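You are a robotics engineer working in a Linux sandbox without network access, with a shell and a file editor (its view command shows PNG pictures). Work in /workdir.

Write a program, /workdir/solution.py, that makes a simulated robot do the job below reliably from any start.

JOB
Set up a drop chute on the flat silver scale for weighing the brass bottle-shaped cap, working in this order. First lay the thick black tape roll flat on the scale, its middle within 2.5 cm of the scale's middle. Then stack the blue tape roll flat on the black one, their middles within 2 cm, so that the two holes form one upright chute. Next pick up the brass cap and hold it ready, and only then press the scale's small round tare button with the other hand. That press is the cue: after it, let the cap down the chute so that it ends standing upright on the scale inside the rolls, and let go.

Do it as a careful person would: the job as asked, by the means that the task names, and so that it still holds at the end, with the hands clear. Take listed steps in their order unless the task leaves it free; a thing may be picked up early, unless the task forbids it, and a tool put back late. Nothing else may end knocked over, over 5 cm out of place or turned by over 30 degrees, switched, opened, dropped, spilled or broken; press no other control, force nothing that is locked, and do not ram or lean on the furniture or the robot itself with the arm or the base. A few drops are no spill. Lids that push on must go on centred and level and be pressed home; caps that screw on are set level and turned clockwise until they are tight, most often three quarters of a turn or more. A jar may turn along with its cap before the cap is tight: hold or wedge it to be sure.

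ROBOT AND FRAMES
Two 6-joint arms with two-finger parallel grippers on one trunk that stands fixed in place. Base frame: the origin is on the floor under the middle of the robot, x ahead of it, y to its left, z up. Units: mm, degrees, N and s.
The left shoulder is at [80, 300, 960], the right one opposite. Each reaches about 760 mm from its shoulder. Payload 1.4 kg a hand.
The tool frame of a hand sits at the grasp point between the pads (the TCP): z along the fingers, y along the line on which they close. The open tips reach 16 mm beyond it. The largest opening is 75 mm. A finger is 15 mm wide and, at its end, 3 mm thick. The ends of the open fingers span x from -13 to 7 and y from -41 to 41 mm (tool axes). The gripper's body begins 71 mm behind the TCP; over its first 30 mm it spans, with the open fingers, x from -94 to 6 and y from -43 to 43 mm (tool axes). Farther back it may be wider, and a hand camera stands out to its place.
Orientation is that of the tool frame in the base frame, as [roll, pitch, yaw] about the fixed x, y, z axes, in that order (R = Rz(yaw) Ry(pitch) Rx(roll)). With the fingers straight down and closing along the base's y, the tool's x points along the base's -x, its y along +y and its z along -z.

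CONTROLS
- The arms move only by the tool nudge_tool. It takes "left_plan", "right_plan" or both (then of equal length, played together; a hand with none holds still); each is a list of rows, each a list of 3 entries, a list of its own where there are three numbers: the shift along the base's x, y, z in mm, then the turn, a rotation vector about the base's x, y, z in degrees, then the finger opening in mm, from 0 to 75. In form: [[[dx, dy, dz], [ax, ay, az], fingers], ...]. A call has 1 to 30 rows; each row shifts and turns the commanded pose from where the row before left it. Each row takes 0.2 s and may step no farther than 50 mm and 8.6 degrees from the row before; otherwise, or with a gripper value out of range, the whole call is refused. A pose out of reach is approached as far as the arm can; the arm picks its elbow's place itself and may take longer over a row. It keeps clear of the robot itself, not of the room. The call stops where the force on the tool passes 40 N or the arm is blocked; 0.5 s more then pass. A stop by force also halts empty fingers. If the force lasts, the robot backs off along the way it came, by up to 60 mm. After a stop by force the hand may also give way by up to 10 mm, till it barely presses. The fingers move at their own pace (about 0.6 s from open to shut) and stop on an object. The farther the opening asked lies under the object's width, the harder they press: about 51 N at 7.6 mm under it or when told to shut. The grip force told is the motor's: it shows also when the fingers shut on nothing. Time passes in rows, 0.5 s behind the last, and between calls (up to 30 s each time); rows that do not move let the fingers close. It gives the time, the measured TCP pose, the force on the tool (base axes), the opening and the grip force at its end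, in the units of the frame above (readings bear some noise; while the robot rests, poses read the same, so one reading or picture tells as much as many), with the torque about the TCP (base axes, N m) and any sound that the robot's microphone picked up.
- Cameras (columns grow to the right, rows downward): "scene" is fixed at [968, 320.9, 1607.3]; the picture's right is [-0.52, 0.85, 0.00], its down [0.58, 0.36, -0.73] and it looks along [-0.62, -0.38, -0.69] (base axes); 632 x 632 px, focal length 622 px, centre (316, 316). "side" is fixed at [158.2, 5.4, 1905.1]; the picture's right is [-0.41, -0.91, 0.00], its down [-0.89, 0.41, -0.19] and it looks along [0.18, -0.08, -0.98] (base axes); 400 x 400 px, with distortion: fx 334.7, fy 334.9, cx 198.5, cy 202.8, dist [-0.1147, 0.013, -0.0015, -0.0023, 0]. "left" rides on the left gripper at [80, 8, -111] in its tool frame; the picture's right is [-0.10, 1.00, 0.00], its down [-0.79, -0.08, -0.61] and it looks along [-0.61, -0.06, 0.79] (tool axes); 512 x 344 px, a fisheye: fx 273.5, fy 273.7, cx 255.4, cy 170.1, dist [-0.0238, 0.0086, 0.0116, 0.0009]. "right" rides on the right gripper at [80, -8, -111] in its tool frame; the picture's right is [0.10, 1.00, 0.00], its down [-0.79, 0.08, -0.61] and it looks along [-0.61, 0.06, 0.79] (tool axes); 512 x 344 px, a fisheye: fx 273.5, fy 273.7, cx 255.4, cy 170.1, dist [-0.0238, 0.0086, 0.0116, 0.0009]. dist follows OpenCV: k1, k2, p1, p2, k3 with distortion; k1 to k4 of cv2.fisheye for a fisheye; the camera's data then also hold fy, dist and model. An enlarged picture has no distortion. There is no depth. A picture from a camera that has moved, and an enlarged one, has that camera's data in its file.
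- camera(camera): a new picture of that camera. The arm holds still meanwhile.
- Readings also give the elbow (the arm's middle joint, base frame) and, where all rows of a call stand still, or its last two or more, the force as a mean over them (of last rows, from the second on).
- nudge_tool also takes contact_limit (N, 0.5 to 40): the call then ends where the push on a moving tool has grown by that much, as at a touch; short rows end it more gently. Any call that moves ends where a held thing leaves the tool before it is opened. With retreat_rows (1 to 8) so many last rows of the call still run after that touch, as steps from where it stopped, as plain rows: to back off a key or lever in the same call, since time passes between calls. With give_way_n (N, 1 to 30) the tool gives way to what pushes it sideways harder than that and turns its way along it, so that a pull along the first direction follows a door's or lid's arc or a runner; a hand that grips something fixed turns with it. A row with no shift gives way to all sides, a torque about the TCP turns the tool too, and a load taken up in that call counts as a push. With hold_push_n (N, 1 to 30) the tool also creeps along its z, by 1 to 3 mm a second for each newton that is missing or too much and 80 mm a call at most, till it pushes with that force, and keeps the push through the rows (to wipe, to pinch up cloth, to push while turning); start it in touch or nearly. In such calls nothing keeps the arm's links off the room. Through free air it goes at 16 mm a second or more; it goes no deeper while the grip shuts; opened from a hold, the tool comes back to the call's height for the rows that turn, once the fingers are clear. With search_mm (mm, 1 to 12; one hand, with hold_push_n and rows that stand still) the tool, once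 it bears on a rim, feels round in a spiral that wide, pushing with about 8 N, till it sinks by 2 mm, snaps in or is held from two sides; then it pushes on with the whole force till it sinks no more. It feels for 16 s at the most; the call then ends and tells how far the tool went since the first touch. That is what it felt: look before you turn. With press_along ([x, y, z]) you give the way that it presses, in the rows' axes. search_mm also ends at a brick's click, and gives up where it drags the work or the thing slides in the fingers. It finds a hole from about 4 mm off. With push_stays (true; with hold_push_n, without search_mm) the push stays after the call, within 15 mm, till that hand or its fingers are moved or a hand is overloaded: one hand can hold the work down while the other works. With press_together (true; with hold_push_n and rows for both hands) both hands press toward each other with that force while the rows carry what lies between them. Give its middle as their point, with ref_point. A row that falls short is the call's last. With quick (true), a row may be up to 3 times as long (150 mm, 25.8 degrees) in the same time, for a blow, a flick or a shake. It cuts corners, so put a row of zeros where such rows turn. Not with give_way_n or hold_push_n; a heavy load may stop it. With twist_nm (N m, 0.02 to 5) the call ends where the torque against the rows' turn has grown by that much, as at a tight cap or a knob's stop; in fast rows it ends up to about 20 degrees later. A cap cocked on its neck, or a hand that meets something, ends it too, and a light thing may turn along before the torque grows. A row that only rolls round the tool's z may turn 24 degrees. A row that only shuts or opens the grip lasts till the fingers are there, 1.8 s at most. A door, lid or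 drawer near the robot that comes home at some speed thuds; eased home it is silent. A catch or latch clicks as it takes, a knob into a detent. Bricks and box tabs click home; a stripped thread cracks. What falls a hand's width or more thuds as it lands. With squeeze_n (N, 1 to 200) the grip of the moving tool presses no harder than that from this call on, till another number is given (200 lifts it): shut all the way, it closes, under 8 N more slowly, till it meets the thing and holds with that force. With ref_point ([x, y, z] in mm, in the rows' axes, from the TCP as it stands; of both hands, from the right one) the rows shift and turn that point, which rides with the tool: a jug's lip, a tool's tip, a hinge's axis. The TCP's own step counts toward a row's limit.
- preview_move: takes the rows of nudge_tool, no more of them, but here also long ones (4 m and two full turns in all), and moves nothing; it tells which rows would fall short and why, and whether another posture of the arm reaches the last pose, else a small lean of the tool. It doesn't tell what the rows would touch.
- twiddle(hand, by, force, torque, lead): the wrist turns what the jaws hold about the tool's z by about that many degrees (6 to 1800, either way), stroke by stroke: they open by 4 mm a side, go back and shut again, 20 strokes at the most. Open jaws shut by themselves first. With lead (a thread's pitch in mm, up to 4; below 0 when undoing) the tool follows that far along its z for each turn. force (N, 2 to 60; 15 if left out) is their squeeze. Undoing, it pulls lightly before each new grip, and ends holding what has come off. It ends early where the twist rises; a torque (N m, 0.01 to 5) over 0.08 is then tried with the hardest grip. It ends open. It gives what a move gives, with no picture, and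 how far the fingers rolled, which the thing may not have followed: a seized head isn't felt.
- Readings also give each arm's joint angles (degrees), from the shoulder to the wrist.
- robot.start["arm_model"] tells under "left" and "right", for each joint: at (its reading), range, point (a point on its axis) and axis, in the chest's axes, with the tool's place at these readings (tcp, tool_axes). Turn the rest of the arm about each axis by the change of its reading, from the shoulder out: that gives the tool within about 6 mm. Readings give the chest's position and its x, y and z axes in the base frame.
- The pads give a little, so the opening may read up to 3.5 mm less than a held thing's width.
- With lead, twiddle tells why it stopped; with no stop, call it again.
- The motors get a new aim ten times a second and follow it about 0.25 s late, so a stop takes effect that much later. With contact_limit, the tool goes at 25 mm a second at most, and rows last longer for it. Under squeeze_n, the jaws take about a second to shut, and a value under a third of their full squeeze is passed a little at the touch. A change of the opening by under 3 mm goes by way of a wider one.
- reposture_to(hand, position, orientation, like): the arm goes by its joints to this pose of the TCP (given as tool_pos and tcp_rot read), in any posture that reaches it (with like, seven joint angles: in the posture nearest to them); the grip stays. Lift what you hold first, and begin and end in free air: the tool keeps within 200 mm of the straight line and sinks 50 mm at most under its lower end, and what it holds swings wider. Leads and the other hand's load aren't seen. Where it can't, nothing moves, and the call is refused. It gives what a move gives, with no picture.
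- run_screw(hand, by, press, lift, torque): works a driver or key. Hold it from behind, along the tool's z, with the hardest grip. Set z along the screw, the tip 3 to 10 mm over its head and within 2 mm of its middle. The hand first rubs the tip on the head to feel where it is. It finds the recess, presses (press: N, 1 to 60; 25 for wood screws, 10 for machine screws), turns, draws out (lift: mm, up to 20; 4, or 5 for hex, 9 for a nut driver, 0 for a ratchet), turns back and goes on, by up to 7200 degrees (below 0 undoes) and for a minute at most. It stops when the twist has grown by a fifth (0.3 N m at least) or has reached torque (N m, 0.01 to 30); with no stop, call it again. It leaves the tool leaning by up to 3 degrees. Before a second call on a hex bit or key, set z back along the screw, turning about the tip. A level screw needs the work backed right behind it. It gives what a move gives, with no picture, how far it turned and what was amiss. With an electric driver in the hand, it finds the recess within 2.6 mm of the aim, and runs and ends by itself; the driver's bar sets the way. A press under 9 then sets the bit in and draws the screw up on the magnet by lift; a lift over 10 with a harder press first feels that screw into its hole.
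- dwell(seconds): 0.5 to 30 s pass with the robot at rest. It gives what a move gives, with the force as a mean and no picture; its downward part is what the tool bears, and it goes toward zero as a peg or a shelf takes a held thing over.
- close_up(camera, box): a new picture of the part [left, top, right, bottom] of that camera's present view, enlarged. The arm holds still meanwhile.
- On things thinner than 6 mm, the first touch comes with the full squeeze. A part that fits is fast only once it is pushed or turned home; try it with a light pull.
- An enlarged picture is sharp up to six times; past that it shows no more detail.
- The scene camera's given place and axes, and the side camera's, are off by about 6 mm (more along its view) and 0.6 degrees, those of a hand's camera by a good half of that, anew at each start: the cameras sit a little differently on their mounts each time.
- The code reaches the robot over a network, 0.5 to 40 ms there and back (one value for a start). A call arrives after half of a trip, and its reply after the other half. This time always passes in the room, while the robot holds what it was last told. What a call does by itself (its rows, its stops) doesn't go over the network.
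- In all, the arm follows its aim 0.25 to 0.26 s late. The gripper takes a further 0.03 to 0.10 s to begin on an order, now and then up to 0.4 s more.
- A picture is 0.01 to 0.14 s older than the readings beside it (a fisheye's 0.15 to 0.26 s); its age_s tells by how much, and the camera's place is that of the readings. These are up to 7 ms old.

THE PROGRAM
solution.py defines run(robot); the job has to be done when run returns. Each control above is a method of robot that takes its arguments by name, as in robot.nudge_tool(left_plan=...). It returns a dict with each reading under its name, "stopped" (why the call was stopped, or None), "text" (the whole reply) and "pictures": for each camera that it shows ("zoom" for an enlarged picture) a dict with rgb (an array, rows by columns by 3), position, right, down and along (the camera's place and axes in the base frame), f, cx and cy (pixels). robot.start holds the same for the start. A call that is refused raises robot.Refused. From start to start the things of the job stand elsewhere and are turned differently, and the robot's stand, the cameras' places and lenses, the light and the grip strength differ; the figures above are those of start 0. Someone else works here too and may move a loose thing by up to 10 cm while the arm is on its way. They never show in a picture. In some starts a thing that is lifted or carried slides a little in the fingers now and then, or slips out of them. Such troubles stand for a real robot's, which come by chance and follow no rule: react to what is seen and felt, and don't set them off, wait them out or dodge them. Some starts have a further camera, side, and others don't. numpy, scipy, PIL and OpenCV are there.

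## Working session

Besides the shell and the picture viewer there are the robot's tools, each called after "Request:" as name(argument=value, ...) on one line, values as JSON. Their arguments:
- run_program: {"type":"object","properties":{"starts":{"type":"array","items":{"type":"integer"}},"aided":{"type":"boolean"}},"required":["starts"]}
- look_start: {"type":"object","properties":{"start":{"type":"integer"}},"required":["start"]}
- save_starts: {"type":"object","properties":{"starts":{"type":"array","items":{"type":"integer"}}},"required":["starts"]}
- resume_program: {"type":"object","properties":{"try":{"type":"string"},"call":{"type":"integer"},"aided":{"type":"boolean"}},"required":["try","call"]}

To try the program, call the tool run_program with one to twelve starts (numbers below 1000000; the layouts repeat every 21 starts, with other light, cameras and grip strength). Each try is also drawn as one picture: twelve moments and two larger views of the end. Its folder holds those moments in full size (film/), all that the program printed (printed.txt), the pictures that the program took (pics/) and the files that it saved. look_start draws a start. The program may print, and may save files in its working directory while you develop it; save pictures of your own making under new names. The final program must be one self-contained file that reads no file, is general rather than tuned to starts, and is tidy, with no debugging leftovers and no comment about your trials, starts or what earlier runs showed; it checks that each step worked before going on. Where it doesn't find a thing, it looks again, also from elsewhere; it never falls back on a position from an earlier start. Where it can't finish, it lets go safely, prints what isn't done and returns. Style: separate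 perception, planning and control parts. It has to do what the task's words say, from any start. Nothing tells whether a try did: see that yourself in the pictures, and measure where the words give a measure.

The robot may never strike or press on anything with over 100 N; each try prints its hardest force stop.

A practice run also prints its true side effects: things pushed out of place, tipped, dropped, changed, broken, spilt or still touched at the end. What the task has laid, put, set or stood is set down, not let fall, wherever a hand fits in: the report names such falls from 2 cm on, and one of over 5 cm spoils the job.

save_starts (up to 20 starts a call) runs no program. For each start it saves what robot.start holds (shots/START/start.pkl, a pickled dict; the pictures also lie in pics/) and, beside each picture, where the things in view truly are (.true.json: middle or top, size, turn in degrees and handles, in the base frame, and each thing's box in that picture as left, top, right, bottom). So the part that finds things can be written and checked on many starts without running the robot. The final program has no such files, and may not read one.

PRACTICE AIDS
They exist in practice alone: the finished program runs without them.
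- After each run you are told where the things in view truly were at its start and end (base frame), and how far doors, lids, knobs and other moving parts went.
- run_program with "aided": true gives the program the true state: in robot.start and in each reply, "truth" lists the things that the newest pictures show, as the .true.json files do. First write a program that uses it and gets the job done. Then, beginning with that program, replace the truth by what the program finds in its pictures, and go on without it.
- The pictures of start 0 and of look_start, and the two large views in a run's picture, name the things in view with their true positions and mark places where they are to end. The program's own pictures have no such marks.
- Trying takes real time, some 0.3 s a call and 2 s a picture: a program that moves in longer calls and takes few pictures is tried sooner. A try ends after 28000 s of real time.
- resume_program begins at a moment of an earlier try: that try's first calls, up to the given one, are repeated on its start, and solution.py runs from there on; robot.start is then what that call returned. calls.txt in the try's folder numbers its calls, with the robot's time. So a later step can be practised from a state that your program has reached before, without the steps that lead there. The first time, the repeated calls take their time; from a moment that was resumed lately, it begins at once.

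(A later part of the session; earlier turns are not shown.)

```bash
cd /workdir && ls && ls src dev keep && wc -l src/*.py && cat dev/build.sh
```

```text
__pycache__
dev
keep
pics
runs
shots
solution.py
src
start0
dev:
base.py
build.sh
cal.pkl
cal.py
cal2.py
caponly.py
capz.py
common.py
dbg.py
det.py
dim.py
edit.py
ekf.py
fing.py
grips.py
hook.py
lib.py
lying.py
m0.png
m12.png
m18.png
m6.png
mont.py
plan.py
reach.py
replay.py
scen.py
scen.sh
summ.py
tune.py
tune2.py
tune3.py
v.png
v1.py
v2.py
z.py

keep:
src_016
src_019

src:
a_geometry.py
b_perception.py
c_world.py
d_planning.py
e_control.py
f_job.py
  441 src/a_geometry.py
  274 src/b_perception.py
  289 src/c_world.py
  249 src/d_planning.py
  183 src/e_control.py
  432 src/f_job.py
 1868 total
#!/bin/bash
cd /workdir; cat src/*.py > solution.py; [ "$1" = final ] || cat dev/hook.py >> solution.py; python -c "
import ast;ast.parse(open('/workdir/solution.py').read());exec(open('/workdir/solution.py').read())" && wc -l solution.py
```

```bash
cd /workdir && cat src/f_job.py
```

```text
# =============================================================================
# The job
# =============================================================================

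class Workcell:
    """The robot at its bench: keeps track of the things, and picks them up and sets them down."""
    # Where a hand looks from, and waits: x, y (mirrored for the right hand), z, azimuth and tilt.
    OUTLOOKS = [(290, 360, 1085, -12, 30), (330, 170, 1090, -25, 25), (330, 340, 1100, 20, 35),
                (470, 250, 1100, -15, 42), (230, 330, 1080, -40, 12)]

    def __init__(self, robot):
        self.robot, self.world = robot, World(robot.start)
        self.eyes = Eyes(robot, self.world)
        self.arms = {side: Arm(robot, self.world, side) for side in SIDES}
        self.homes = []

    # ---- knowing how things stand

    def lost(self):
        return [shape for shape in LOOSE if not self.world.knows(shape)]

    def rests_on(self, shape, base, tolerance):
        if not (self.world.knows(shape) and self.world.knows(base)) or self.world.holders[shape]:
            return False
        pose, top = self.world.pose(shape), self.world.thing(base).top
        return pose.lean < 5 and abs(pose.p[2] - top[2]) < 6 and np.linalg.norm((pose.p - top)[:2]) < tolerance

    def is_covered(self, shape):
        return shape is BLACK_ROLL and self.rests_on(BLUE_ROLL, shape, 45)

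    def hunt(self, shapes, pictures, fallen=False):
        """Search pictures all over for those of the things whose place is not known."""
        for shape in shapes:
            if not self.world.knows(shape):
                self.eyes.find(shape, pictures, fallen)

    def find_again(self, shape, pictures):
        """Search for a thing around where it was last seen."""
        self.world.forget(shape)
        self.eyes.find(shape, pictures, True, self.world.last_seen[shape])
        if not self.world.knows(shape) and shape is CAP and self.world.knows(BLACK_ROLL):
            self.eyes.find_cap_in(self.world.thing(BLACK_ROLL), pictures)
        return self.world.knows(shape)

    def check(self, side, *needed):
        """Look whether all lies where it is thought to, and search for what doesn't."""
        scene, hand = self.eyes.look("scene"), self.eyes.look(side) if side else {}
        for shape in [shape for shape in LOOSE if self.world.knows(shape) and not self.is_covered(shape)]:
            thing, supports = self.world.thing(shape), (scene.get(shape), hand.get(shape))
            missed_at_hand = hand.get(shape) == 0 and shape in needed
            if self.world.holders[shape]:
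                if hand.get(shape) == 0 and self.world.holders[shape] == side:
                    self.world.sight_swung(side, self.eyes.picture(side))
            elif missed_at_hand or (0 in supports and not any(supports)):
                seen = self.eyes.sees_closely(shape)
                if missed_at_hand or not seen:
                    found = self.find_again(shape, self.eyes.pictures(*filter(None, [side])))
                    if not found and (seen or shape not in needed):
                        self.world.put(thing, spread(3, 0.5, 0.3, 1))
        for shape in needed:
            if not self.world.knows(shape):
                raise Setback(f"the {shape.name} is not to be seen")

    def first_look(self):
        """Find the things, raise the hands, and learn the arms' errors from a look with each."""
        pictures = self.robot.start["pictures"]
        self.hunt(FIXTURES + LOOSE, {camera: pictures[camera] for camera in self.eyes.fixed})
        for camera in self.eyes.fixed:
            self.world.observe(camera, pictures[camera])
        for side in SIDES:
            self.world.sight_fingers(side, pictures[side])
        for side, arm in self.arms.items():
            arm.rise(BENCH_Z + 125)
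            self.park(arm)
            picture = self.eyes.picture(side)
            self.world.sight_fingers(side, picture)
            self.world.observe(side, picture)
        if not all(map(self.world.knows, FIXTURES)):
            self.hunt(FIXTURES, self.eyes.pictures(*SIDES))

    def survey(self):
        """With empty hands: make sure of every thing's place, from further outlooks if need be."""
        for outlook in self.OUTLOOKS:
            for arm in self.arms.values():
                self.park(arm, outlook)
            with contextlib.suppress(Setback):
                self.check(None, *LOOSE)
            if self.lost():
                pictures = self.eyes.pictures(*SIDES)
                for shape in self.lost():
                    if shape in self.world.last_seen:
                        self.find_again(shape, pictures)
                self.hunt(LOOSE, pictures)
                self.hunt(LOOSE, pictures, fallen=True)
            if not self.lost():
                break
        for arm in self.arms.values():
            self.park(arm)
        self.homes = self.homes or [np.r_[thing.pose.p[:2], BENCH_Z] for thing in self.world.things(but=FIXTURES)]

    # ---- picking up

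    def outlook(self, side, outlook=OUTLOOKS[0]):
        x, y, z, azimuth, tilt = outlook
        return Pose([x, SIDES[side] * y, z], attitude(SIDES[side] * azimuth, tilt))

    def park(self, arm, outlook=OUTLOOKS[0]):
        goal = self.outlook(arm.side, outlook)
        if np.linalg.norm(arm.tool.p - goal.p) > 30:
            arm.travel(goal)

    def best_pick(self, shape, pose, spot, rise, burdens=None):
        """The cost, arm and tool pose of the best grip to bring a thing to a spot; burdens add to a hand's cost."""
        plans = []
        for side, arm in self.arms.items():
            cost, tool = arm.planner.pick(shape, pose, spot, rise)
            plans.append((cost + (burdens[side] if burdens else 0), arm, tool))
        return min(plans, key=lambda plan: plan[0])

    def take_hold(self, arm, shape, tool, squeeze=FULL_SQUEEZE):
        """Bring the open fingers to a grip on a thing, by sight, and shut them."""
        grips, planned = GRIPS[shape], self.world.pose(shape)
        seat = planned.to_local(tool.p) * UP

        def goal(height):
            pose = self.world.pose(shape)
            shift = pose.to_world(seat) - planned.to_world(seat)
            if np.linalg.norm(shift) > 15 or np.linalg.norm(pose.R[:, 2] - planned.R[:, 2]) > 0.15:
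                raise Mishap(f"the {shape.name} has moved")
            if not arm.planner.is_free(tool.moved(shift), grips.opening, [shape]):
                raise Setback(f"something is in the way to the {shape.name}")
            return tool.moved(shift + height * UP)

        arm.set_fingers(grips.opening)
        arm.travel(goal(grips.rise + 10))
        overshoot = 0.0
        for _ in range(3):
            self.check(arm.side, shape)
            arm.descend(goal(grips.rise - 20), 3.0)
            self.check(arm.side, shape)
            arm.descend(goal(overshoot), 2.0)
            self.eyes.look(arm.side)
            arm.descend(goal(overshoot), 2.0)
            if np.linalg.norm(arm.tool.p - goal(0).p) < 3.5:
                break
            overshoot = np.clip(0.7 * (goal(overshoot).p[2] - arm.tool.p[2]), 0, 6)
            arm.rise(goal(grips.rise).p[2])
        else:
            raise Setback(f"the fingers do not come to rest at the {shape.name}")
        arm.set_fingers(0, squeeze_n=squeeze)
        if not grips.widths[0] < self.world.opening(arm.side) < grips.widths[1]:
            arm.set_fingers(grips.opening)
            raise Setback(f"the fingers have missed the {shape.name}")
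        self.world.take(shape, arm.side)

    def pick_up(self, arm, shape, tool):
        self.take_hold(arm, shape, tool)
        arm.rise(arm.tool.p[2] + 35)
        self.check(arm.side)

    def fetch(self, shape, spot, rise, burdens=None):
        """Pick a thing up for a spot, if need be by way of another place of the bench; give the arm."""
        def plan(pose):
            return self.best_pick(shape, pose, spot, rise, burdens)

        cost, arm, tool = plan(self.world.pose(shape))
        if not np.isfinite(cost):
            self.shift(shape, lambda via: plan(Pose(via))[0])
            cost, arm, tool = plan(self.world.pose(shape))
        if not np.isfinite(cost):
            raise Setback(f"no grip reaches the {shape.name}")
        self.pick_up(arm, shape, tool)
        return arm

    # ---- setting down

    def set_down(self, arm, spot, rise, *bases, most_lean=18):
        """Stand the load on spot(), coming down by rise, and draw the hand back."""
        shape = self.world.load(arm.side)

        def above(height):
            return Pose(spot() + height * UP) @ arm.planner.grip(azimuth, lean)

        for _ in range(4):
            cost, azimuth, lean = arm.planner.place(spot(), rise, most_lean)
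            if not np.isfinite(cost):
                raise Setback(f"there is no room to set the {shape.name} down as it is held")
            aimed = above(rise + 6)
            arm.travel(aimed)
            self.check(arm.side, *bases)
            change = aimed.offset_to(above(rise + 6))
            if (np.linalg.norm(change[:3]) < 15 and np.linalg.norm(change[3:]) < 6
                    and arm.planner.is_free(above(0), GRIPS[shape].opening, [shape])):
                break
        else:
            raise Setback(f"the {shape.name} or its place keeps moving")
        arm.descend(above(rise), 4.0)
        arm.descend(above(12), 3.0)
        self.eyes.look(arm.side)
        arm.descend(above(5), 3.0)
        arm.move(above(-1), 8)
        if not self.touch_down(arm, spot()[2]):
            raise Setback(f"the {shape.name} has not come to rest")
        self.let_go(arm, spot()[2])
        self.check(arm.side, shape)
        self.park(arm)

    def touch_down(self, arm, level):
        """Feel downward until the load rests on a level; tell whether it does."""
        shape = self.world.load(arm.side)
        return any(arm.push_down(self.world.pose(shape).p, 1.2) < 0.4
                   and self.world.thing(shape).hull[:, 2].min() < level + 5 for _ in range(8))

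    def let_go(self, arm, level):
        """Open the fingers on a load that rests on a level, and lift them clear."""
        shape = self.world.load(arm.side)
        self.world.put(Thing(shape, Pose([*self.world.pose(shape).p[:2], level])), spread(4, 0.3, 0.1, 0.1))
        arm.set_fingers(GRIPS[shape].opening)
        arm.rise(arm.tool.p[2] + 50)

    def put_aside(self, arm):
        """Set the load down on the handiest free place of the bench."""
        shape = self.world.load(arm.side)
        spot = min(free_spots(self.world, shape, self.homes), default=None, key=lambda spot: (
            arm.planner.place(spot, 30, 48)[0] + np.linalg.norm(spot - self.world.pose(shape).p) / 400))
        if spot is None:
            raise Setback(f"there is no free place for the {shape.name}")
        self.set_down(arm, lambda: spot, 30, most_lean=48)

    def leave_load(self, arm):
        """The last resort: lower the load as it is held onto whatever is below, and let go."""
        shape = self.world.load(arm.side)
        arm.descend(arm.tool.moved(-self.world.height_above_ground(shape) * UP), 4.0)
        level = self.world.thing(shape).hull[:, 2].min()
        self.touch_down(arm, level)
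        self.let_go(arm, level)
        self.world.forget(shape)

    def clear_hands(self):
        """Get both hands empty and up, the empty one first."""
        for arm in sorted(self.arms.values(), key=lambda arm: self.world.load(arm.side) is not None):
            if self.world.load(arm.side):
                arm.rise(arm.tool.p[2] + 20)
                self.check(arm.side)
                self.put_aside(arm)
            else:
                arm.rise(BENCH_Z + 140)
                self.park(arm)
                arm.set_fingers(max(arm.opening, 40))

    # ---- putting right

    def shift(self, shape, onward=lambda spot: 0):
        """Move a thing to the free place of the bench that is handiest, counting the onward cost from there."""
        plans = [(*self.best_pick(shape, self.world.pose(shape), spot, 30), spot)
                 for spot in free_spots(self.world, shape, self.homes)]
        plans = [(cost + onward(spot), arm, tool, spot) for cost, arm, tool, spot in plans if np.isfinite(cost)]
        cost, arm, tool, spot = min(plans, key=lambda plan: plan[0], default=(np.inf, None, None, None))
        if not np.isfinite(cost):
            raise Setback(f"no grip reaches the {shape.name}")
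        self.pick_up(arm, shape, tool)
        self.set_down(arm, lambda: spot, 30)

    def stand_cap_up(self):
        """Lift the fallen cap by a light pinch on its neck, so that it swings upright, and set it down.

        Where a roll bars the way to it, that is moved first.
        """
        plans = [(*arm.planner.pick_lying_cap(), arm) for arm in self.arms.values()]
        cost, tool, arm = min(plans, key=lambda plan: plan[0])
        if not np.isfinite(cost):
            for roll in (BLUE_ROLL, BLACK_ROLL):
                if np.linalg.norm((self.world.pose(roll).p - self.world.thing(CAP).top)[:2]) < 170:
                    self.shift(roll)
                    return
            raise Setback("no grip reaches the fallen cap")
        self.take_hold(arm, CAP, tool, LIGHT_SQUEEZE)
        arm.rise(arm.tool.p[2] + 85)
        self.world.regrip(Thing(CAP, Pose(arm.tool.to_world(Hand.PINCH) - CAP.NECK_MIDDLE)))
        arm.travel(arm.planner.dangle())
        arm.set_fingers(0, squeeze_n=FULL_SQUEEZE)
        self.world.regrip(Thing(CAP, Pose(arm.tool.to_world(Hand.PINCH) - CAP.NECK_MIDDLE)))
        self.world.sight_swung(arm.side, self.eyes.picture(arm.side))
        self.put_aside(arm)


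class Job(Workcell):
    """Looks how things stand, does the first step that is still open, and so on until none is left."""
    MOST_ROUNDS, MOST_REPEATS = 40, 4
    OVER_CHUTE = BLACK_ROLL.height + BLUE_ROLL.height + 16

    def __init__(self, robot):
        super().__init__(robot)
        self.weighed = False

    def chute_floor(self):
        middle = (self.world.pose(BLACK_ROLL).p + self.world.pose(BLUE_ROLL).p) / 2
        return np.r_[middle[:2], self.world.thing(SCALE).top[2]]

    def button(self):
        return self.world.pose(SCALE).to_world(SCALE.BUTTON)

    def cap_is_in(self):
        return (self.rests_on(CAP, SCALE, 60)
                and np.linalg.norm(self.world.pose(CAP).p - self.chute_floor()) < Roll.HOLE - 12)

    def in_the_way(self, roll, base):
        """The shape of a thing that lies on a roll or on the place where the roll is to go, or None."""
        middle, spot = self.world.thing(roll).middle, self.world.thing(base).top
        for other in self.world.things(but=[*FIXTURES, SCALE, roll, base]):
            for place in [spot, middle] if other.middle[2] > middle[2] else [spot]:
                if np.linalg.norm((other.hull - place)[:, :2], axis=1).min() < roll.radius - 2:
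                    return other.shape
        return None

    def stack(self, roll, base):
        def spot():
            return self.world.thing(base).top

        self.weighed = False
        other = self.in_the_way(roll, base)
        if self.world.pose(CAP).lean > 25:
            self.stand_cap_up()
        elif other:
            self.shift(other)
        else:
            self.set_down(self.fetch(roll, spot(), 30), spot, 30, base)

    def hold_ready(self, holder, presser):
        """Bring the cap near the chute, out of the way to the button; give the tool pose for the press."""
        apart = self.outlook(holder.side)
        cost, tool = Planner(self.world, presser.side, apart).touch(self.button(), [CAP])
        if not np.isfinite(cost):
            raise Setback("the tare button is out of reach")
        for ready in Planner(self.world, holder.side, tool).waits(self.chute_floor())[:8] + [apart]:
            if (holder.planner.route(ready)
                    and Planner(self.world, presser.side, ready).route(tool.moved(TOUCHES.rise * UP))):
                holder.travel(ready)
                return tool
        raise Setback("the hands are in each other's way")

    def press_tare(self, holder, presser):
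        """Press the tare button with one arm while the other holds the cap ready."""
        def goal(height):
            if np.linalg.norm(self.button() - aimed) > 15:
                raise Mishap("the scale has moved")
            return tool.moved(self.button() - aimed + height * UP)

        presser.set_fingers(0)
        aimed, tool = self.button(), self.hold_ready(holder, presser)
        presser.travel(goal(TOUCHES.rise + 10))
        for _ in range(3):
            self.check(presser.side, SCALE)
            presser.sounds = ""
            for height in (18, 4):
                presser.descend(goal(height), 2.0)
                self.eyes.look(presser.side)
            presser.move(goal(-1.5), 8)
            presser.push_down(self.button(), 7.0)
            presser.push_down(self.button(), -7.0)
            presser.rise(goal(TOUCHES.rise).p[2])
            if "click" in presser.sounds:
                self.park(presser)
                return
        self.world.forget(SCALE)
        raise Setback("the tare button has not clicked")

    def weigh_cap(self):
        self.weighed = False
        if self.world.pose(CAP).lean > 25:
            self.stand_cap_up()
            return
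        presses = {side: self.arms[OTHER[side]].planner.touch(self.button(), [CAP])[0] for side in SIDES}
        holder = self.fetch(CAP, self.chute_floor(), self.OVER_CHUTE, presses)
        self.press_tare(holder, self.arms[OTHER[holder.side]])
        self.set_down(holder, self.chute_floor, self.OVER_CHUTE, BLUE_ROLL)
        self.weighed = True

    def open_steps(self):
        """What is still to do, in order: in words, and as an action."""
        steps = [("laying the black roll on the scale", lambda: self.stack(BLACK_ROLL, SCALE)),
                 ("stacking the blue roll on the black one", lambda: self.stack(BLUE_ROLL, BLACK_ROLL)),
                 ("taring the scale and letting the cap down the chute", self.weigh_cap)]
        if not self.rests_on(BLACK_ROLL, SCALE, 18):
            return steps
        if not self.rests_on(BLUE_ROLL, BLACK_ROLL, 13):
            return steps[1:]
        return [] if self.weighed and self.cap_is_in() else steps[2:]

    def work(self):
        """Go through the open steps.  A setback is followed by a fresh look, and if it recurs, by other choices."""
        setbacks = []
        for _ in range(self.MOST_ROUNDS):
            try:
                if setbacks:
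                    self.clear_hands()
                self.survey()
                steps = self.open_steps()
                if not steps or self.lost():
                    return
                steps[0][1]()
            except (Setback, self.robot.Refused) as setback:
                print(f"Setback: {setback}.")
                repeats = 0 if isinstance(setback, Mishap) else setbacks.count(str(setback))
                setbacks.append(str(setback))
                if repeats >= self.MOST_REPEATS:
                    return
                for arm in self.arms.values():
                    arm.planner.jitter = 0.15 * repeats

    def finish(self):
        """Leave nothing in the hands, and tell what is done and what isn't."""
        for arm in self.arms.values():
            with contextlib.suppress(Setback, self.robot.Refused):
                if self.world.load(arm.side):
                    self.leave_load(arm)
            with contextlib.suppress(Setback, self.robot.Refused):
                arm.rise(BENCH_Z + 140)
                self.park(arm)
        for shape in self.lost():
            print(f"The place of the {shape.name} is not known.")
        undone = [words for words, _ in self.open_steps()]
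        print("Not done: " + "; ".join(undone) + "." if undone else
              "Done: the cap stands upright in the chute on the tared scale.")


def run(robot):
    job = Job(robot)
    with contextlib.suppress(Setback, robot.Refused):
        job.first_look()
    job.work()
    job.finish()
```

```bash
cd /workdir && cat src/a_geometry.py
```

```text
"""Build a drop chute of two tape rolls on a scale, tare it, and lower the brass cap into it.

Units are mm and degrees, in the robot's base frame.  The parts, in order:
geometry (frames, shapes), perception (pictures to poses), planning (poses to
grasps and paths), control (paths to moves), and the job itself.
"""
import contextlib
import copy
import itertools

import cv2
import numpy as np
from scipy.spatial import cKDTree
from scipy.spatial.transform import Rotation

# =============================================================================
# Geometry
# =============================================================================

BENCH_Z = 900.0
UP = np.array([0.0, 0.0, 1.0])


def unit(v):
    return v / (np.linalg.norm(v, axis=-1, keepdims=True) + 1e-12)


def turn(rotvec):
    """Rotation matrix of a rotation vector in degrees."""
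    return cv2.Rodrigues(np.radians(np.asarray(rotvec, float)))[0]


def turn_between(start, end):
    """Rotation vector (degrees, base axes) that takes one attitude to another."""
    return Rotation.from_matrix(end @ start.T).as_rotvec(degrees=True)


def bearing(v):
    return np.degrees(np.arctan2(v[1], v[0]))


def heading(angle):
    a = np.radians(angle)
    return np.stack([np.cos(a), np.sin(a), 0.0 * a], -1)


class Pose:
    """A rigid placement: position p and attitude R."""

    def __init__(self, p, R=None):
        self.p = np.array(p, float)
        self.R = np.eye(3) if R is None else np.array(R, float)

    def __matmul__(self, other):
        return Pose(self.R @ other.p + self.p, self.R @ other.R)

    def inverse(self):
        return Pose(-self.R.T @ self.p, self.R.T)

    def to_world(self, points):
        return np.asarray(points, float) @ self.R.T + self.p

    def to_local(self, points):
        return (np.asarray(points, float) - self.p) @ self.R

    def moved(self, shift, rotvec=(0, 0, 0)):
        """Shifted, and turned about its own origin, in base axes."""
        return Pose(self.p + shift, turn(rotvec) @ self.R)

    def offset_to(self, other):
        """The six numbers (shift, turn) for which self.moved(...) gives other."""
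        return np.r_[other.p - self.p, turn_between(self.R, other.R)]

    @property
    def lean(self):
        """Angle between the own z axis and the vertical."""
        return np.degrees(np.arccos(np.clip(self.R[2, 2], -1, 1)))


def spread(level, upright, lean, spin):
    """Covariance of a pose's six numbers from its deviations in shift (mm) and turn (degrees)."""
    return np.diag(np.square([level, level, upright, lean, lean, spin], dtype=float))


def slab_distance(across, z, low, high):
    """Signed distance to an upright prism, from the signed distance to its footprint."""
    along = np.maximum(low - z, z - high)
    return (np.hypot(np.maximum(across, 0), np.maximum(along, 0))
            + np.minimum(np.maximum(across, along), 0))


def rectangle_distance(points, half, corner):
    d = np.abs(points[..., :2]) - np.asarray(half) + corner
    return np.linalg.norm(np.maximum(d, 0), axis=-1) + np.minimum(d.max(-1), 0) - corner


# An edge probe is a row of nine numbers: a point of a visible edge, the edge's direction
# (the inner side lies to its left, seen from the camera), and the colour that the inner
# side has more of (zeros if any contrast will do).
ANY = (0.0, 0.0, 0.0)
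RED = (1.0, 0.0, 0.0)
NOT_RED = (-1.0, 0.0, 0.0)
DARK = (-0.6, -0.6, -0.6)
BLUE = (-0.8, -0.2, 1.0)
YELLOW = (0.8, 0.4, -1.2)
GREEN = (-0.8, 1.2, -0.4)


def probes(points, directions, colour):
    return np.c_[points, unit(directions), np.tile(colour, (len(points), 1))]


def arc_probes(radius, z, colour, count, start=0.0, span=360.0, centre=(0.0, 0.0)):
    angles = start + span * (np.arange(count) + 0.5) / count
    return probes(radius * heading(angles) + [*centre, z], heading(angles + 90), colour)


def rim_probes(radius, z, outward, eye, colour, count):
    """The part of a round end face's rim that stands against the background; outward is +1 on top."""
    far = (eye[2] - z) * outward > 0
    rows = arc_probes(radius, z, colour, count, bearing(eye) + 180 * far - 72, 144)
    return rows * np.repeat([1, np.sign(eye[2] - z), 1], 3)


def line_probes(a, b, colour, count):
    a, b = np.asarray(a, float), np.asarray(b, float)
    steps = (np.arange(count)[:, None] + 0.5) / count
    return probes(a + steps * (b - a), np.tile(b - a, (count, 1)), colour)


def rectangle_probes(centre, half, corner, colour, spacing):
    rows = []
    for k in range(4):
        out, along = heading(90.0 * k), heading(90.0 * k + 90)
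        middle = np.asarray(centre) + out * half[k % 2]
        length = half[1 - k % 2] - max(corner, 1.5)
        rows.append(line_probes(middle - along * length, middle + along * length, colour,
                                int(2 * length / spacing)))
        if corner:
            hub = middle + along * length - out * corner
            rows.append(arc_probes(corner, centre[2], colour, 3, 90 * k, 90, hub[:2]))
    return np.vstack(rows)


def flank_probes(profile, eye, colour, spacing):
    """The two flanks of a solid of revolution, given as (radius, z) points going up."""
    rows = []
    for (r0, z0), (r1, z1) in zip(profile, profile[1:]):
        count = int(np.hypot(r1 - r0, z1 - z0) / spacing + 0.5)
        slope = (r1 - r0) / (z1 - z0 + 1e-6)
        grazing = (r0 + slope * (eye[2] - z0)) / np.hypot(*eye[:2])
        if count and abs(grazing) < 0.95:
            for side in (1, -1):
                out = heading(bearing(eye) + side * np.degrees(np.arccos(grazing)))
                ends = [r0 * out + z0 * UP, r1 * out + z1 * UP][::side]
                rows.append(line_probes(*ends, colour, count))
    return np.vstack(rows) if rows else np.zeros((0, 9))


def ring_points(radius, z, count):
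    return radius * heading(np.arange(count) * 360.0 / count) + z * UP


def box_points(xs, ys, zs, spacing):
    """Points on the faces of a box with the given extents."""
    axes = [np.linspace(a, b, int(np.ceil(abs(b - a) / spacing)) + 1) for a, b in (xs, ys, zs)]
    grid = np.stack(np.meshgrid(*axes), -1).reshape(-1, 3)
    return grid[((grid == grid.min(0)) | (grid == grid.max(0))).any(1)]


# Every shape has a name, a height and a size (the radius of a ball that holds it), a signed
# distance, its edge probes, and a patch of surface whose warmth, (red - blue) / (red + blue),
# must lie in a given range.  An eye is a camera's place in the shape's own frame.

class Roll:
    """A tape roll on a tan card core.  Its origin is the middle of its underside."""
    HOLE, CORE = 38.0, 41.0
    hides_itself = True

    def __init__(self, name, radius, height, colour, warmth):
        self.name, self.radius, self.height, self.colour = name, radius, height, colour
        self.size = np.hypot(radius, height / 2)
        self.warmth = warmth
        self.hull = np.vstack([ring_points(r, z, 32) for r, z in
                               [(radius, 0), (radius, height / 2), (radius, height), (48, 0), (self.HOLE, 0)]])

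    def distance(self, points):
        r = np.hypot(points[..., 0], points[..., 1])
        return slab_distance(np.maximum(r - self.radius, self.HOLE - r), points[..., 2], 0, self.height)

    def patch(self, eye):
        wall = arc_probes(self.radius, self.height / 2, ANY, 14, bearing(eye) - 65, 130)[:, :3]
        steep = eye[2] - self.height > 0.5 * np.hypot(*eye[:2])
        return np.vstack([wall, ring_points(49, self.height, 24)]) if steep else wall

    def edges(self, eye):
        top = self.height
        rows = [rim_probes(self.radius, top, 1, eye, self.colour, 20),
                rim_probes(self.radius, 0, -1, eye, self.colour, 18),
                flank_probes([(self.radius, 0), (self.radius, top)], eye, self.colour, top / 8)]
        if eye[2] - top > 0.13 * np.hypot(*eye[:2]):
            rows += [arc_probes(self.CORE, top, RED, 72), arc_probes(self.HOLE, top, NOT_RED, 48),
                     arc_probes(self.radius, top, ANY, 16, bearing(eye) - 70, 140)]
        return np.vstack(rows)


class Scale:
    """The flat scale.  Its display and tare button lie at the end towards its own -y."""
    name, height, size, hides_itself = "scale", 18.0, 135.0, False
    HALF, CORNER = (84.5, 109.5), 20.0
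    DISPLAY, DISPLAY_HALF = np.array([0.0, -86.0, 18.0]), (30.0, 12.0)
    BUTTON, BUTTON_RADIUS = np.array([56.0, -86.0, 21.0]), 9.0
    warmth = (-0.3, 0.4)
    hull = box_points((-80, 80), (-105, 105), (0, 18), 30)

    def patch(self, eye):
        return ring_points(78, self.height, 24)

    def distance(self, points):
        return slab_distance(rectangle_distance(points, self.HALF, self.CORNER), points[..., 2], 0, self.height)

    def outline(self, eye):
        return rectangle_probes((0, 0, self.height), self.HALF, self.CORNER, ANY, 9)

    def marks(self, eye):
        near, centre = bearing(eye - self.BUTTON), self.BUTTON[:2]
        return np.vstack([
            rectangle_probes(self.DISPLAY, self.DISPLAY_HALF, 0, ANY, 3.5),
            arc_probes(self.BUTTON_RADIUS, self.height + 0.3, DARK, 12, near - 90, 180, centre),
            arc_probes(self.BUTTON_RADIUS - 0.3, self.height + 2.0, DARK, 12, near + 90, 180, centre)])

    def edges(self, eye):
        return np.vstack([self.outline(eye), self.marks(eye)])


class Cap:
    """The brass bottle-shaped cap.  Its origin is the middle of its foot."""
    name, height, radius, size, hides_itself = "brass cap", 78.0, 18.3, 43.0, True
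    NECK, NECK_MIDDLE = 7.0, 73.0 * UP
    PROFILE = [(18.4, 0), (18.4, 10), (18.0, 48), (17.2, 53), (14.8, 58), (10.2, 62), (9.8, 65),
               (7.0, 65.1), (7.0, 78)]
    warmth = (0.25, 1.0)
    hull = np.vstack([ring_points(r, z, 16) for r, z in
                      [(9, 0), (18.4, 0), (18.4, 12), (18.3, 24), (18.2, 36), (18, 48), (14.8, 58), (7, 78)]])

    def distance(self, points):
        r, z = np.hypot(points[..., 0], points[..., 1]), points[..., 2]
        return np.min([slab_distance(r - 18.3, z, 0, 52), slab_distance(r - 14.8, z, 52, 58),
                       slab_distance(r - 10.0, z, 58, 65), slab_distance(r - self.NECK, z, 65, 78)], 0)

    def patch(self, eye):
        return np.outer(np.linspace(12, 75, 16), UP)

    def edges(self, eye):
        return np.vstack([flank_probes(self.PROFILE, eye, YELLOW, 2.5),
                          rim_probes(18.4, 0, -1, eye, YELLOW, 14),
                          rim_probes(self.NECK, self.height, 1, eye, YELLOW, 10)])


class StartButton:
    """A yellow box with a green mushroom button: never to be touched."""
    name, height, size, hides_itself = "start button", 75.0, 62.0, True
    HALF, BOX_TOP, KNOB, KNOB_Z = 34.7, 44.0, 27.0, 60.5
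    warmth = (0.25, 1.0)
    hull = box_points((-HALF, HALF), (-HALF, HALF), (0, BOX_TOP), 35)

    def patch(self, eye):
        return arc_probes(34, 20, ANY, 14, bearing(eye) - 60, 120)[:, :3]

    def distance(self, points):
        r, z = np.hypot(points[..., 0], points[..., 1]), points[..., 2]
        return np.min([slab_distance(rectangle_distance(points, (self.HALF,) * 2, 1), z, 0, self.BOX_TOP),
                       slab_distance(r - self.KNOB, z, self.KNOB_Z - 4, self.KNOB_Z + 2),
                       slab_distance(r - 0.6 * self.KNOB, z, self.BOX_TOP, self.height - 1)], 0)

    def edges(self, eye):
        rows = [arc_probes(self.KNOB, self.KNOB_Z - 2, GREEN, 16, bearing(eye) - 100, 200)]
        facing = [eye @ heading(90.0 * k) > self.HALF for k in range(4)]
        for k in range(4):
            out, along = heading(90.0 * k) * self.HALF, heading(90.0 * k + 90) * self.HALF
            level = (0 if facing[k] else self.BOX_TOP) * UP
            rows.append(line_probes(out - along + level, out + along + level, YELLOW, 10))
            if facing[k] != facing[(k + 1) % 4]:
                ends = [out + along, out + along + self.BOX_TOP * UP]
                rows.append(line_probes(*(ends if facing[k] else ends[::-1]), YELLOW, 8))
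        return np.vstack(rows)


BLACK_ROLL = Roll("black roll", 57.5, 48.0, ANY, (-0.25, 0.25))
BLUE_ROLL = Roll("blue roll", 56.0, 25.0, BLUE, (-1.0, -0.25))
SCALE, CAP = Scale(), Cap()
LOOSE = (BLUE_ROLL, BLACK_ROLL, CAP, SCALE)
FIXTURES = (StartButton(), StartButton())


class Thing:
    """A shape at a pose."""

    def __init__(self, shape, pose):
        self.shape, self.pose = shape, pose

    def moved(self, shift, rotvec=(0, 0, 0)):
        return Thing(self.shape, self.pose.moved(shift, rotvec))

    def distance(self, points):
        return self.shape.distance(self.pose.to_local(points))

    @property
    def hull(self):
        return self.pose.to_world(self.shape.hull)

    @property
    def middle(self):
        return self.pose.to_world(UP * self.shape.height / 2)

    @property
    def top(self):
        return self.pose.to_world(UP * self.shape.height)


class Hand:
    """The gripper at one opening, in its tool frame.

    A finger is a wedge: flat on the camera's side (x = FACE), flaring out behind.  Whenever
    the hand leans forward, the corner TIP is the fingers' lowest point.  PINCH is the middle
    of the pads' ends.
    """
    name, height, size, hides_itself = "fingers", 0.0, 70.0, False
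    warmth = (-1.0, 1.0)
    FACE, PARTS = 6.5, 7
    TIP, PINCH = np.array([FACE, 0.0, 15.5]), np.array([0.0, 0.0, 11.0])
    # Cross sections of a finger: z, x of its back edge, and y of its two sides beyond half the opening.
    SECTIONS = np.array([(-71, -94, 2.5, 24), (-57, -92, 2.5, 24), (-48, -64, 2.0, 22.5), (-36, -46, 1.5, 17.5),
                         (-20, -32, 0.2, 10.6), (-11, -24.5, -0.2, 7), (4, -12, -0.7, 4.4), (15.5, -4.5, -0.1, 2.2)])
    BODY = box_points((-94, 6), (-43, 43), (-101, -71), 15)
    WRIST = box_points((-74, -14), (-30, 30), (-200, -101), 25)
    CAMERA = np.vstack([box_points((-14, 76), (-9, 9), (-127, -116), 18),
                        box_points((-11, 11), (-19, 19), (-11, 11), 13) @ turn([0, 37.6, 0]) + [87, 0, -121]])

    def __init__(self, opening):
        self.opening = opening

    def finger(self, side, zs):
        """The four corners of a finger's cross sections: pad front, pad back, outer back, outer front."""
        zs = np.asarray(zs, float)
        back, pad, outer = (np.interp(zs, self.SECTIONS[:, 0], self.SECTIONS[:, k]) for k in (1, 2, 3))
        front, pad, outer = np.full_like(zs, self.FACE), *(side * (self.opening / 2 + y) for y in (pad, outer))
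        return np.stack([np.c_[x, y, zs] for x, y in [(front, pad), (back, pad), (back, outer), (front, outer)]])

    def patch(self, eye):
        return self.finger(1, [-30, -20])[3]

    def finger_points(self):
        zs = np.r_[np.linspace(15.5, -30, 14), np.linspace(-36, -71, 6)]
        return np.vstack([self.finger(side, zs).reshape(-1, 3) for side in (1, -1)])

    def convex_parts(self):
        fingers = [self.finger(side, np.linspace(a, b, 4)).reshape(-1, 3) for side in (1, -1)
                   for a, b in [(15.5, -11), (-11, -45), (-45, -71)]]
        return fingers + [self.BODY, self.WRIST]

    def edges(self, eye):
        """The fingers' outline as the hand's own camera sees it."""
        rows = []
        for side in (1, -1):
            pad_front, pad_back, _, outer = self.finger(side, [-46, -36, -20, -11, 4, 15.5])
            lines = [(outer[k], outer[k + 1], count) for k, count in enumerate([5, 8, 5, 8, 6])]
            lines.append((outer[5], pad_front[5], 6))
            if self.opening > 40:
                lines += [(pad_back[k + 1], pad_back[k], count) for k, count in [(2, 5), (3, 8), (4, 6)]]
            rows += [line_probes(*(a, b)[::side], DARK, count) for a, b, count in lines]
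        return np.vstack(rows)


def axis_turns(axis, angles):
    """Rotation matrices about one axis for an array of angles."""
    k = np.cross(np.eye(3), axis)
    a = np.radians(angles)[..., None, None]
    return np.eye(3) + np.sin(a) * k + (1 - np.cos(a)) * (k @ k)


class Chain:
    """Kinematics of one arm as its readings tell it.  All methods take stacks of postures."""
    JOINTS = [0, 1, 3, 4, 5, 6]
    STIFFNESS = np.array([110.0, 110.0, 110.0, 14.0, 14.0, 14.0])       # N m per radian
    GIRTH = box_points((-32, 32), (-32, 32), (-32, 32), 64)

    def __init__(self, model, chest):
        self.at, self.limits = (np.array(model[key])[self.JOINTS] for key in ("at", "range"))
        self.points = chest.to_world(np.array(model["point"])[self.JOINTS])
        self.axes = unit(np.array(model["axis"])[self.JOINTS]) @ chest.R.T
        self.tool = chest @ Pose(model["tcp"], Rotation.from_matrix(np.transpose(model["tool_axes"])).as_matrix())
        self.shoulder = self.points[0]

    def forward(self, q):
        """Tool positions and attitudes, and the joints' points and axes."""
        R, shift = np.broadcast_to(np.eye(3), q.shape[:-1] + (3, 3)), np.zeros(q.shape[:-1] + (3,))
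        points, axes = [], []
        for k, (point, axis) in enumerate(zip(self.points, self.axes)):
            points.append(R @ point + shift)
            axes.append(R @ axis)
            R = R @ axis_turns(axis, q[..., k] - self.at[k])
            shift = points[-1] - R @ point
        return R @ self.tool.p + shift, R @ self.tool.R, np.stack(points, -2), np.stack(axes, -2)

    def pose(self, q):
        return Pose(*self.forward(q)[:2])

    def inverse(self, p, R):
        """Elbow-up postures for a stack of tool poses, and whether each pose was reached."""
        q = np.tile([0.0, 25.0, 75.0, 55.0, 90.0, 0.0], (len(p), 1))
        q[:, 0] = bearing((p - 150 * R[:, :, 2] - self.shoulder).T) * self.axes[0, 2]
        for _ in range(14):
            now, attitude, points, axes = self.forward(q)
            twist = 0.5 * np.cross(attitude, R, axis=1).sum(2)
            miss = np.c_[p - now, 200 * twist]
            slope = np.concatenate([np.cross(axes, now[:, None] - points), 200 * axes], 2)
            step = np.degrees(np.linalg.solve(slope @ slope.transpose(0, 2, 1) + 30 * np.eye(6),
                                              slope @ miss[:, :, None])[:, :, 0])
            q += step * np.minimum(1, 25 / (np.abs(step).max(1, keepdims=True) + 1e-9))
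            q[:, 2] = np.maximum(q[:, 2], 4.0)
        return q, (np.linalg.norm(miss, axis=1) < 0.5) & (np.einsum("kij,kij->k", attitude, R) > 2.9)

    def yielding(self, q, point):
        """How far the soft joints' aim must lie beyond the hand to press a point straight down by 1 N."""
        _, _, points, axes = self.forward(q)
        torques = np.cross(axes, point - points) @ -UP / 1000
        return self.pose(q).offset_to(self.pose(q + np.degrees(torques / self.STIFFNESS)))

    def slack(self, q):
        """Degrees to the nearest joint limit; an almost straight elbow counts as a limit."""
        slack = np.minimum(q - self.limits[:, 0], self.limits[:, 1] - q).min(-1)
        return np.minimum(slack, (q[..., 2] - 12) / 2)


def attitude(azimuth, tilt):
    """Tool attitude with level fingers that lean by tilt from straight down towards azimuth."""
    return (axis_turns(UP, np.asarray(azimuth, float)) @ axis_turns(np.array([0, -1.0, 0]), np.asarray(tilt, float))
            @ np.diag([-1.0, 1.0, -1.0]))
```

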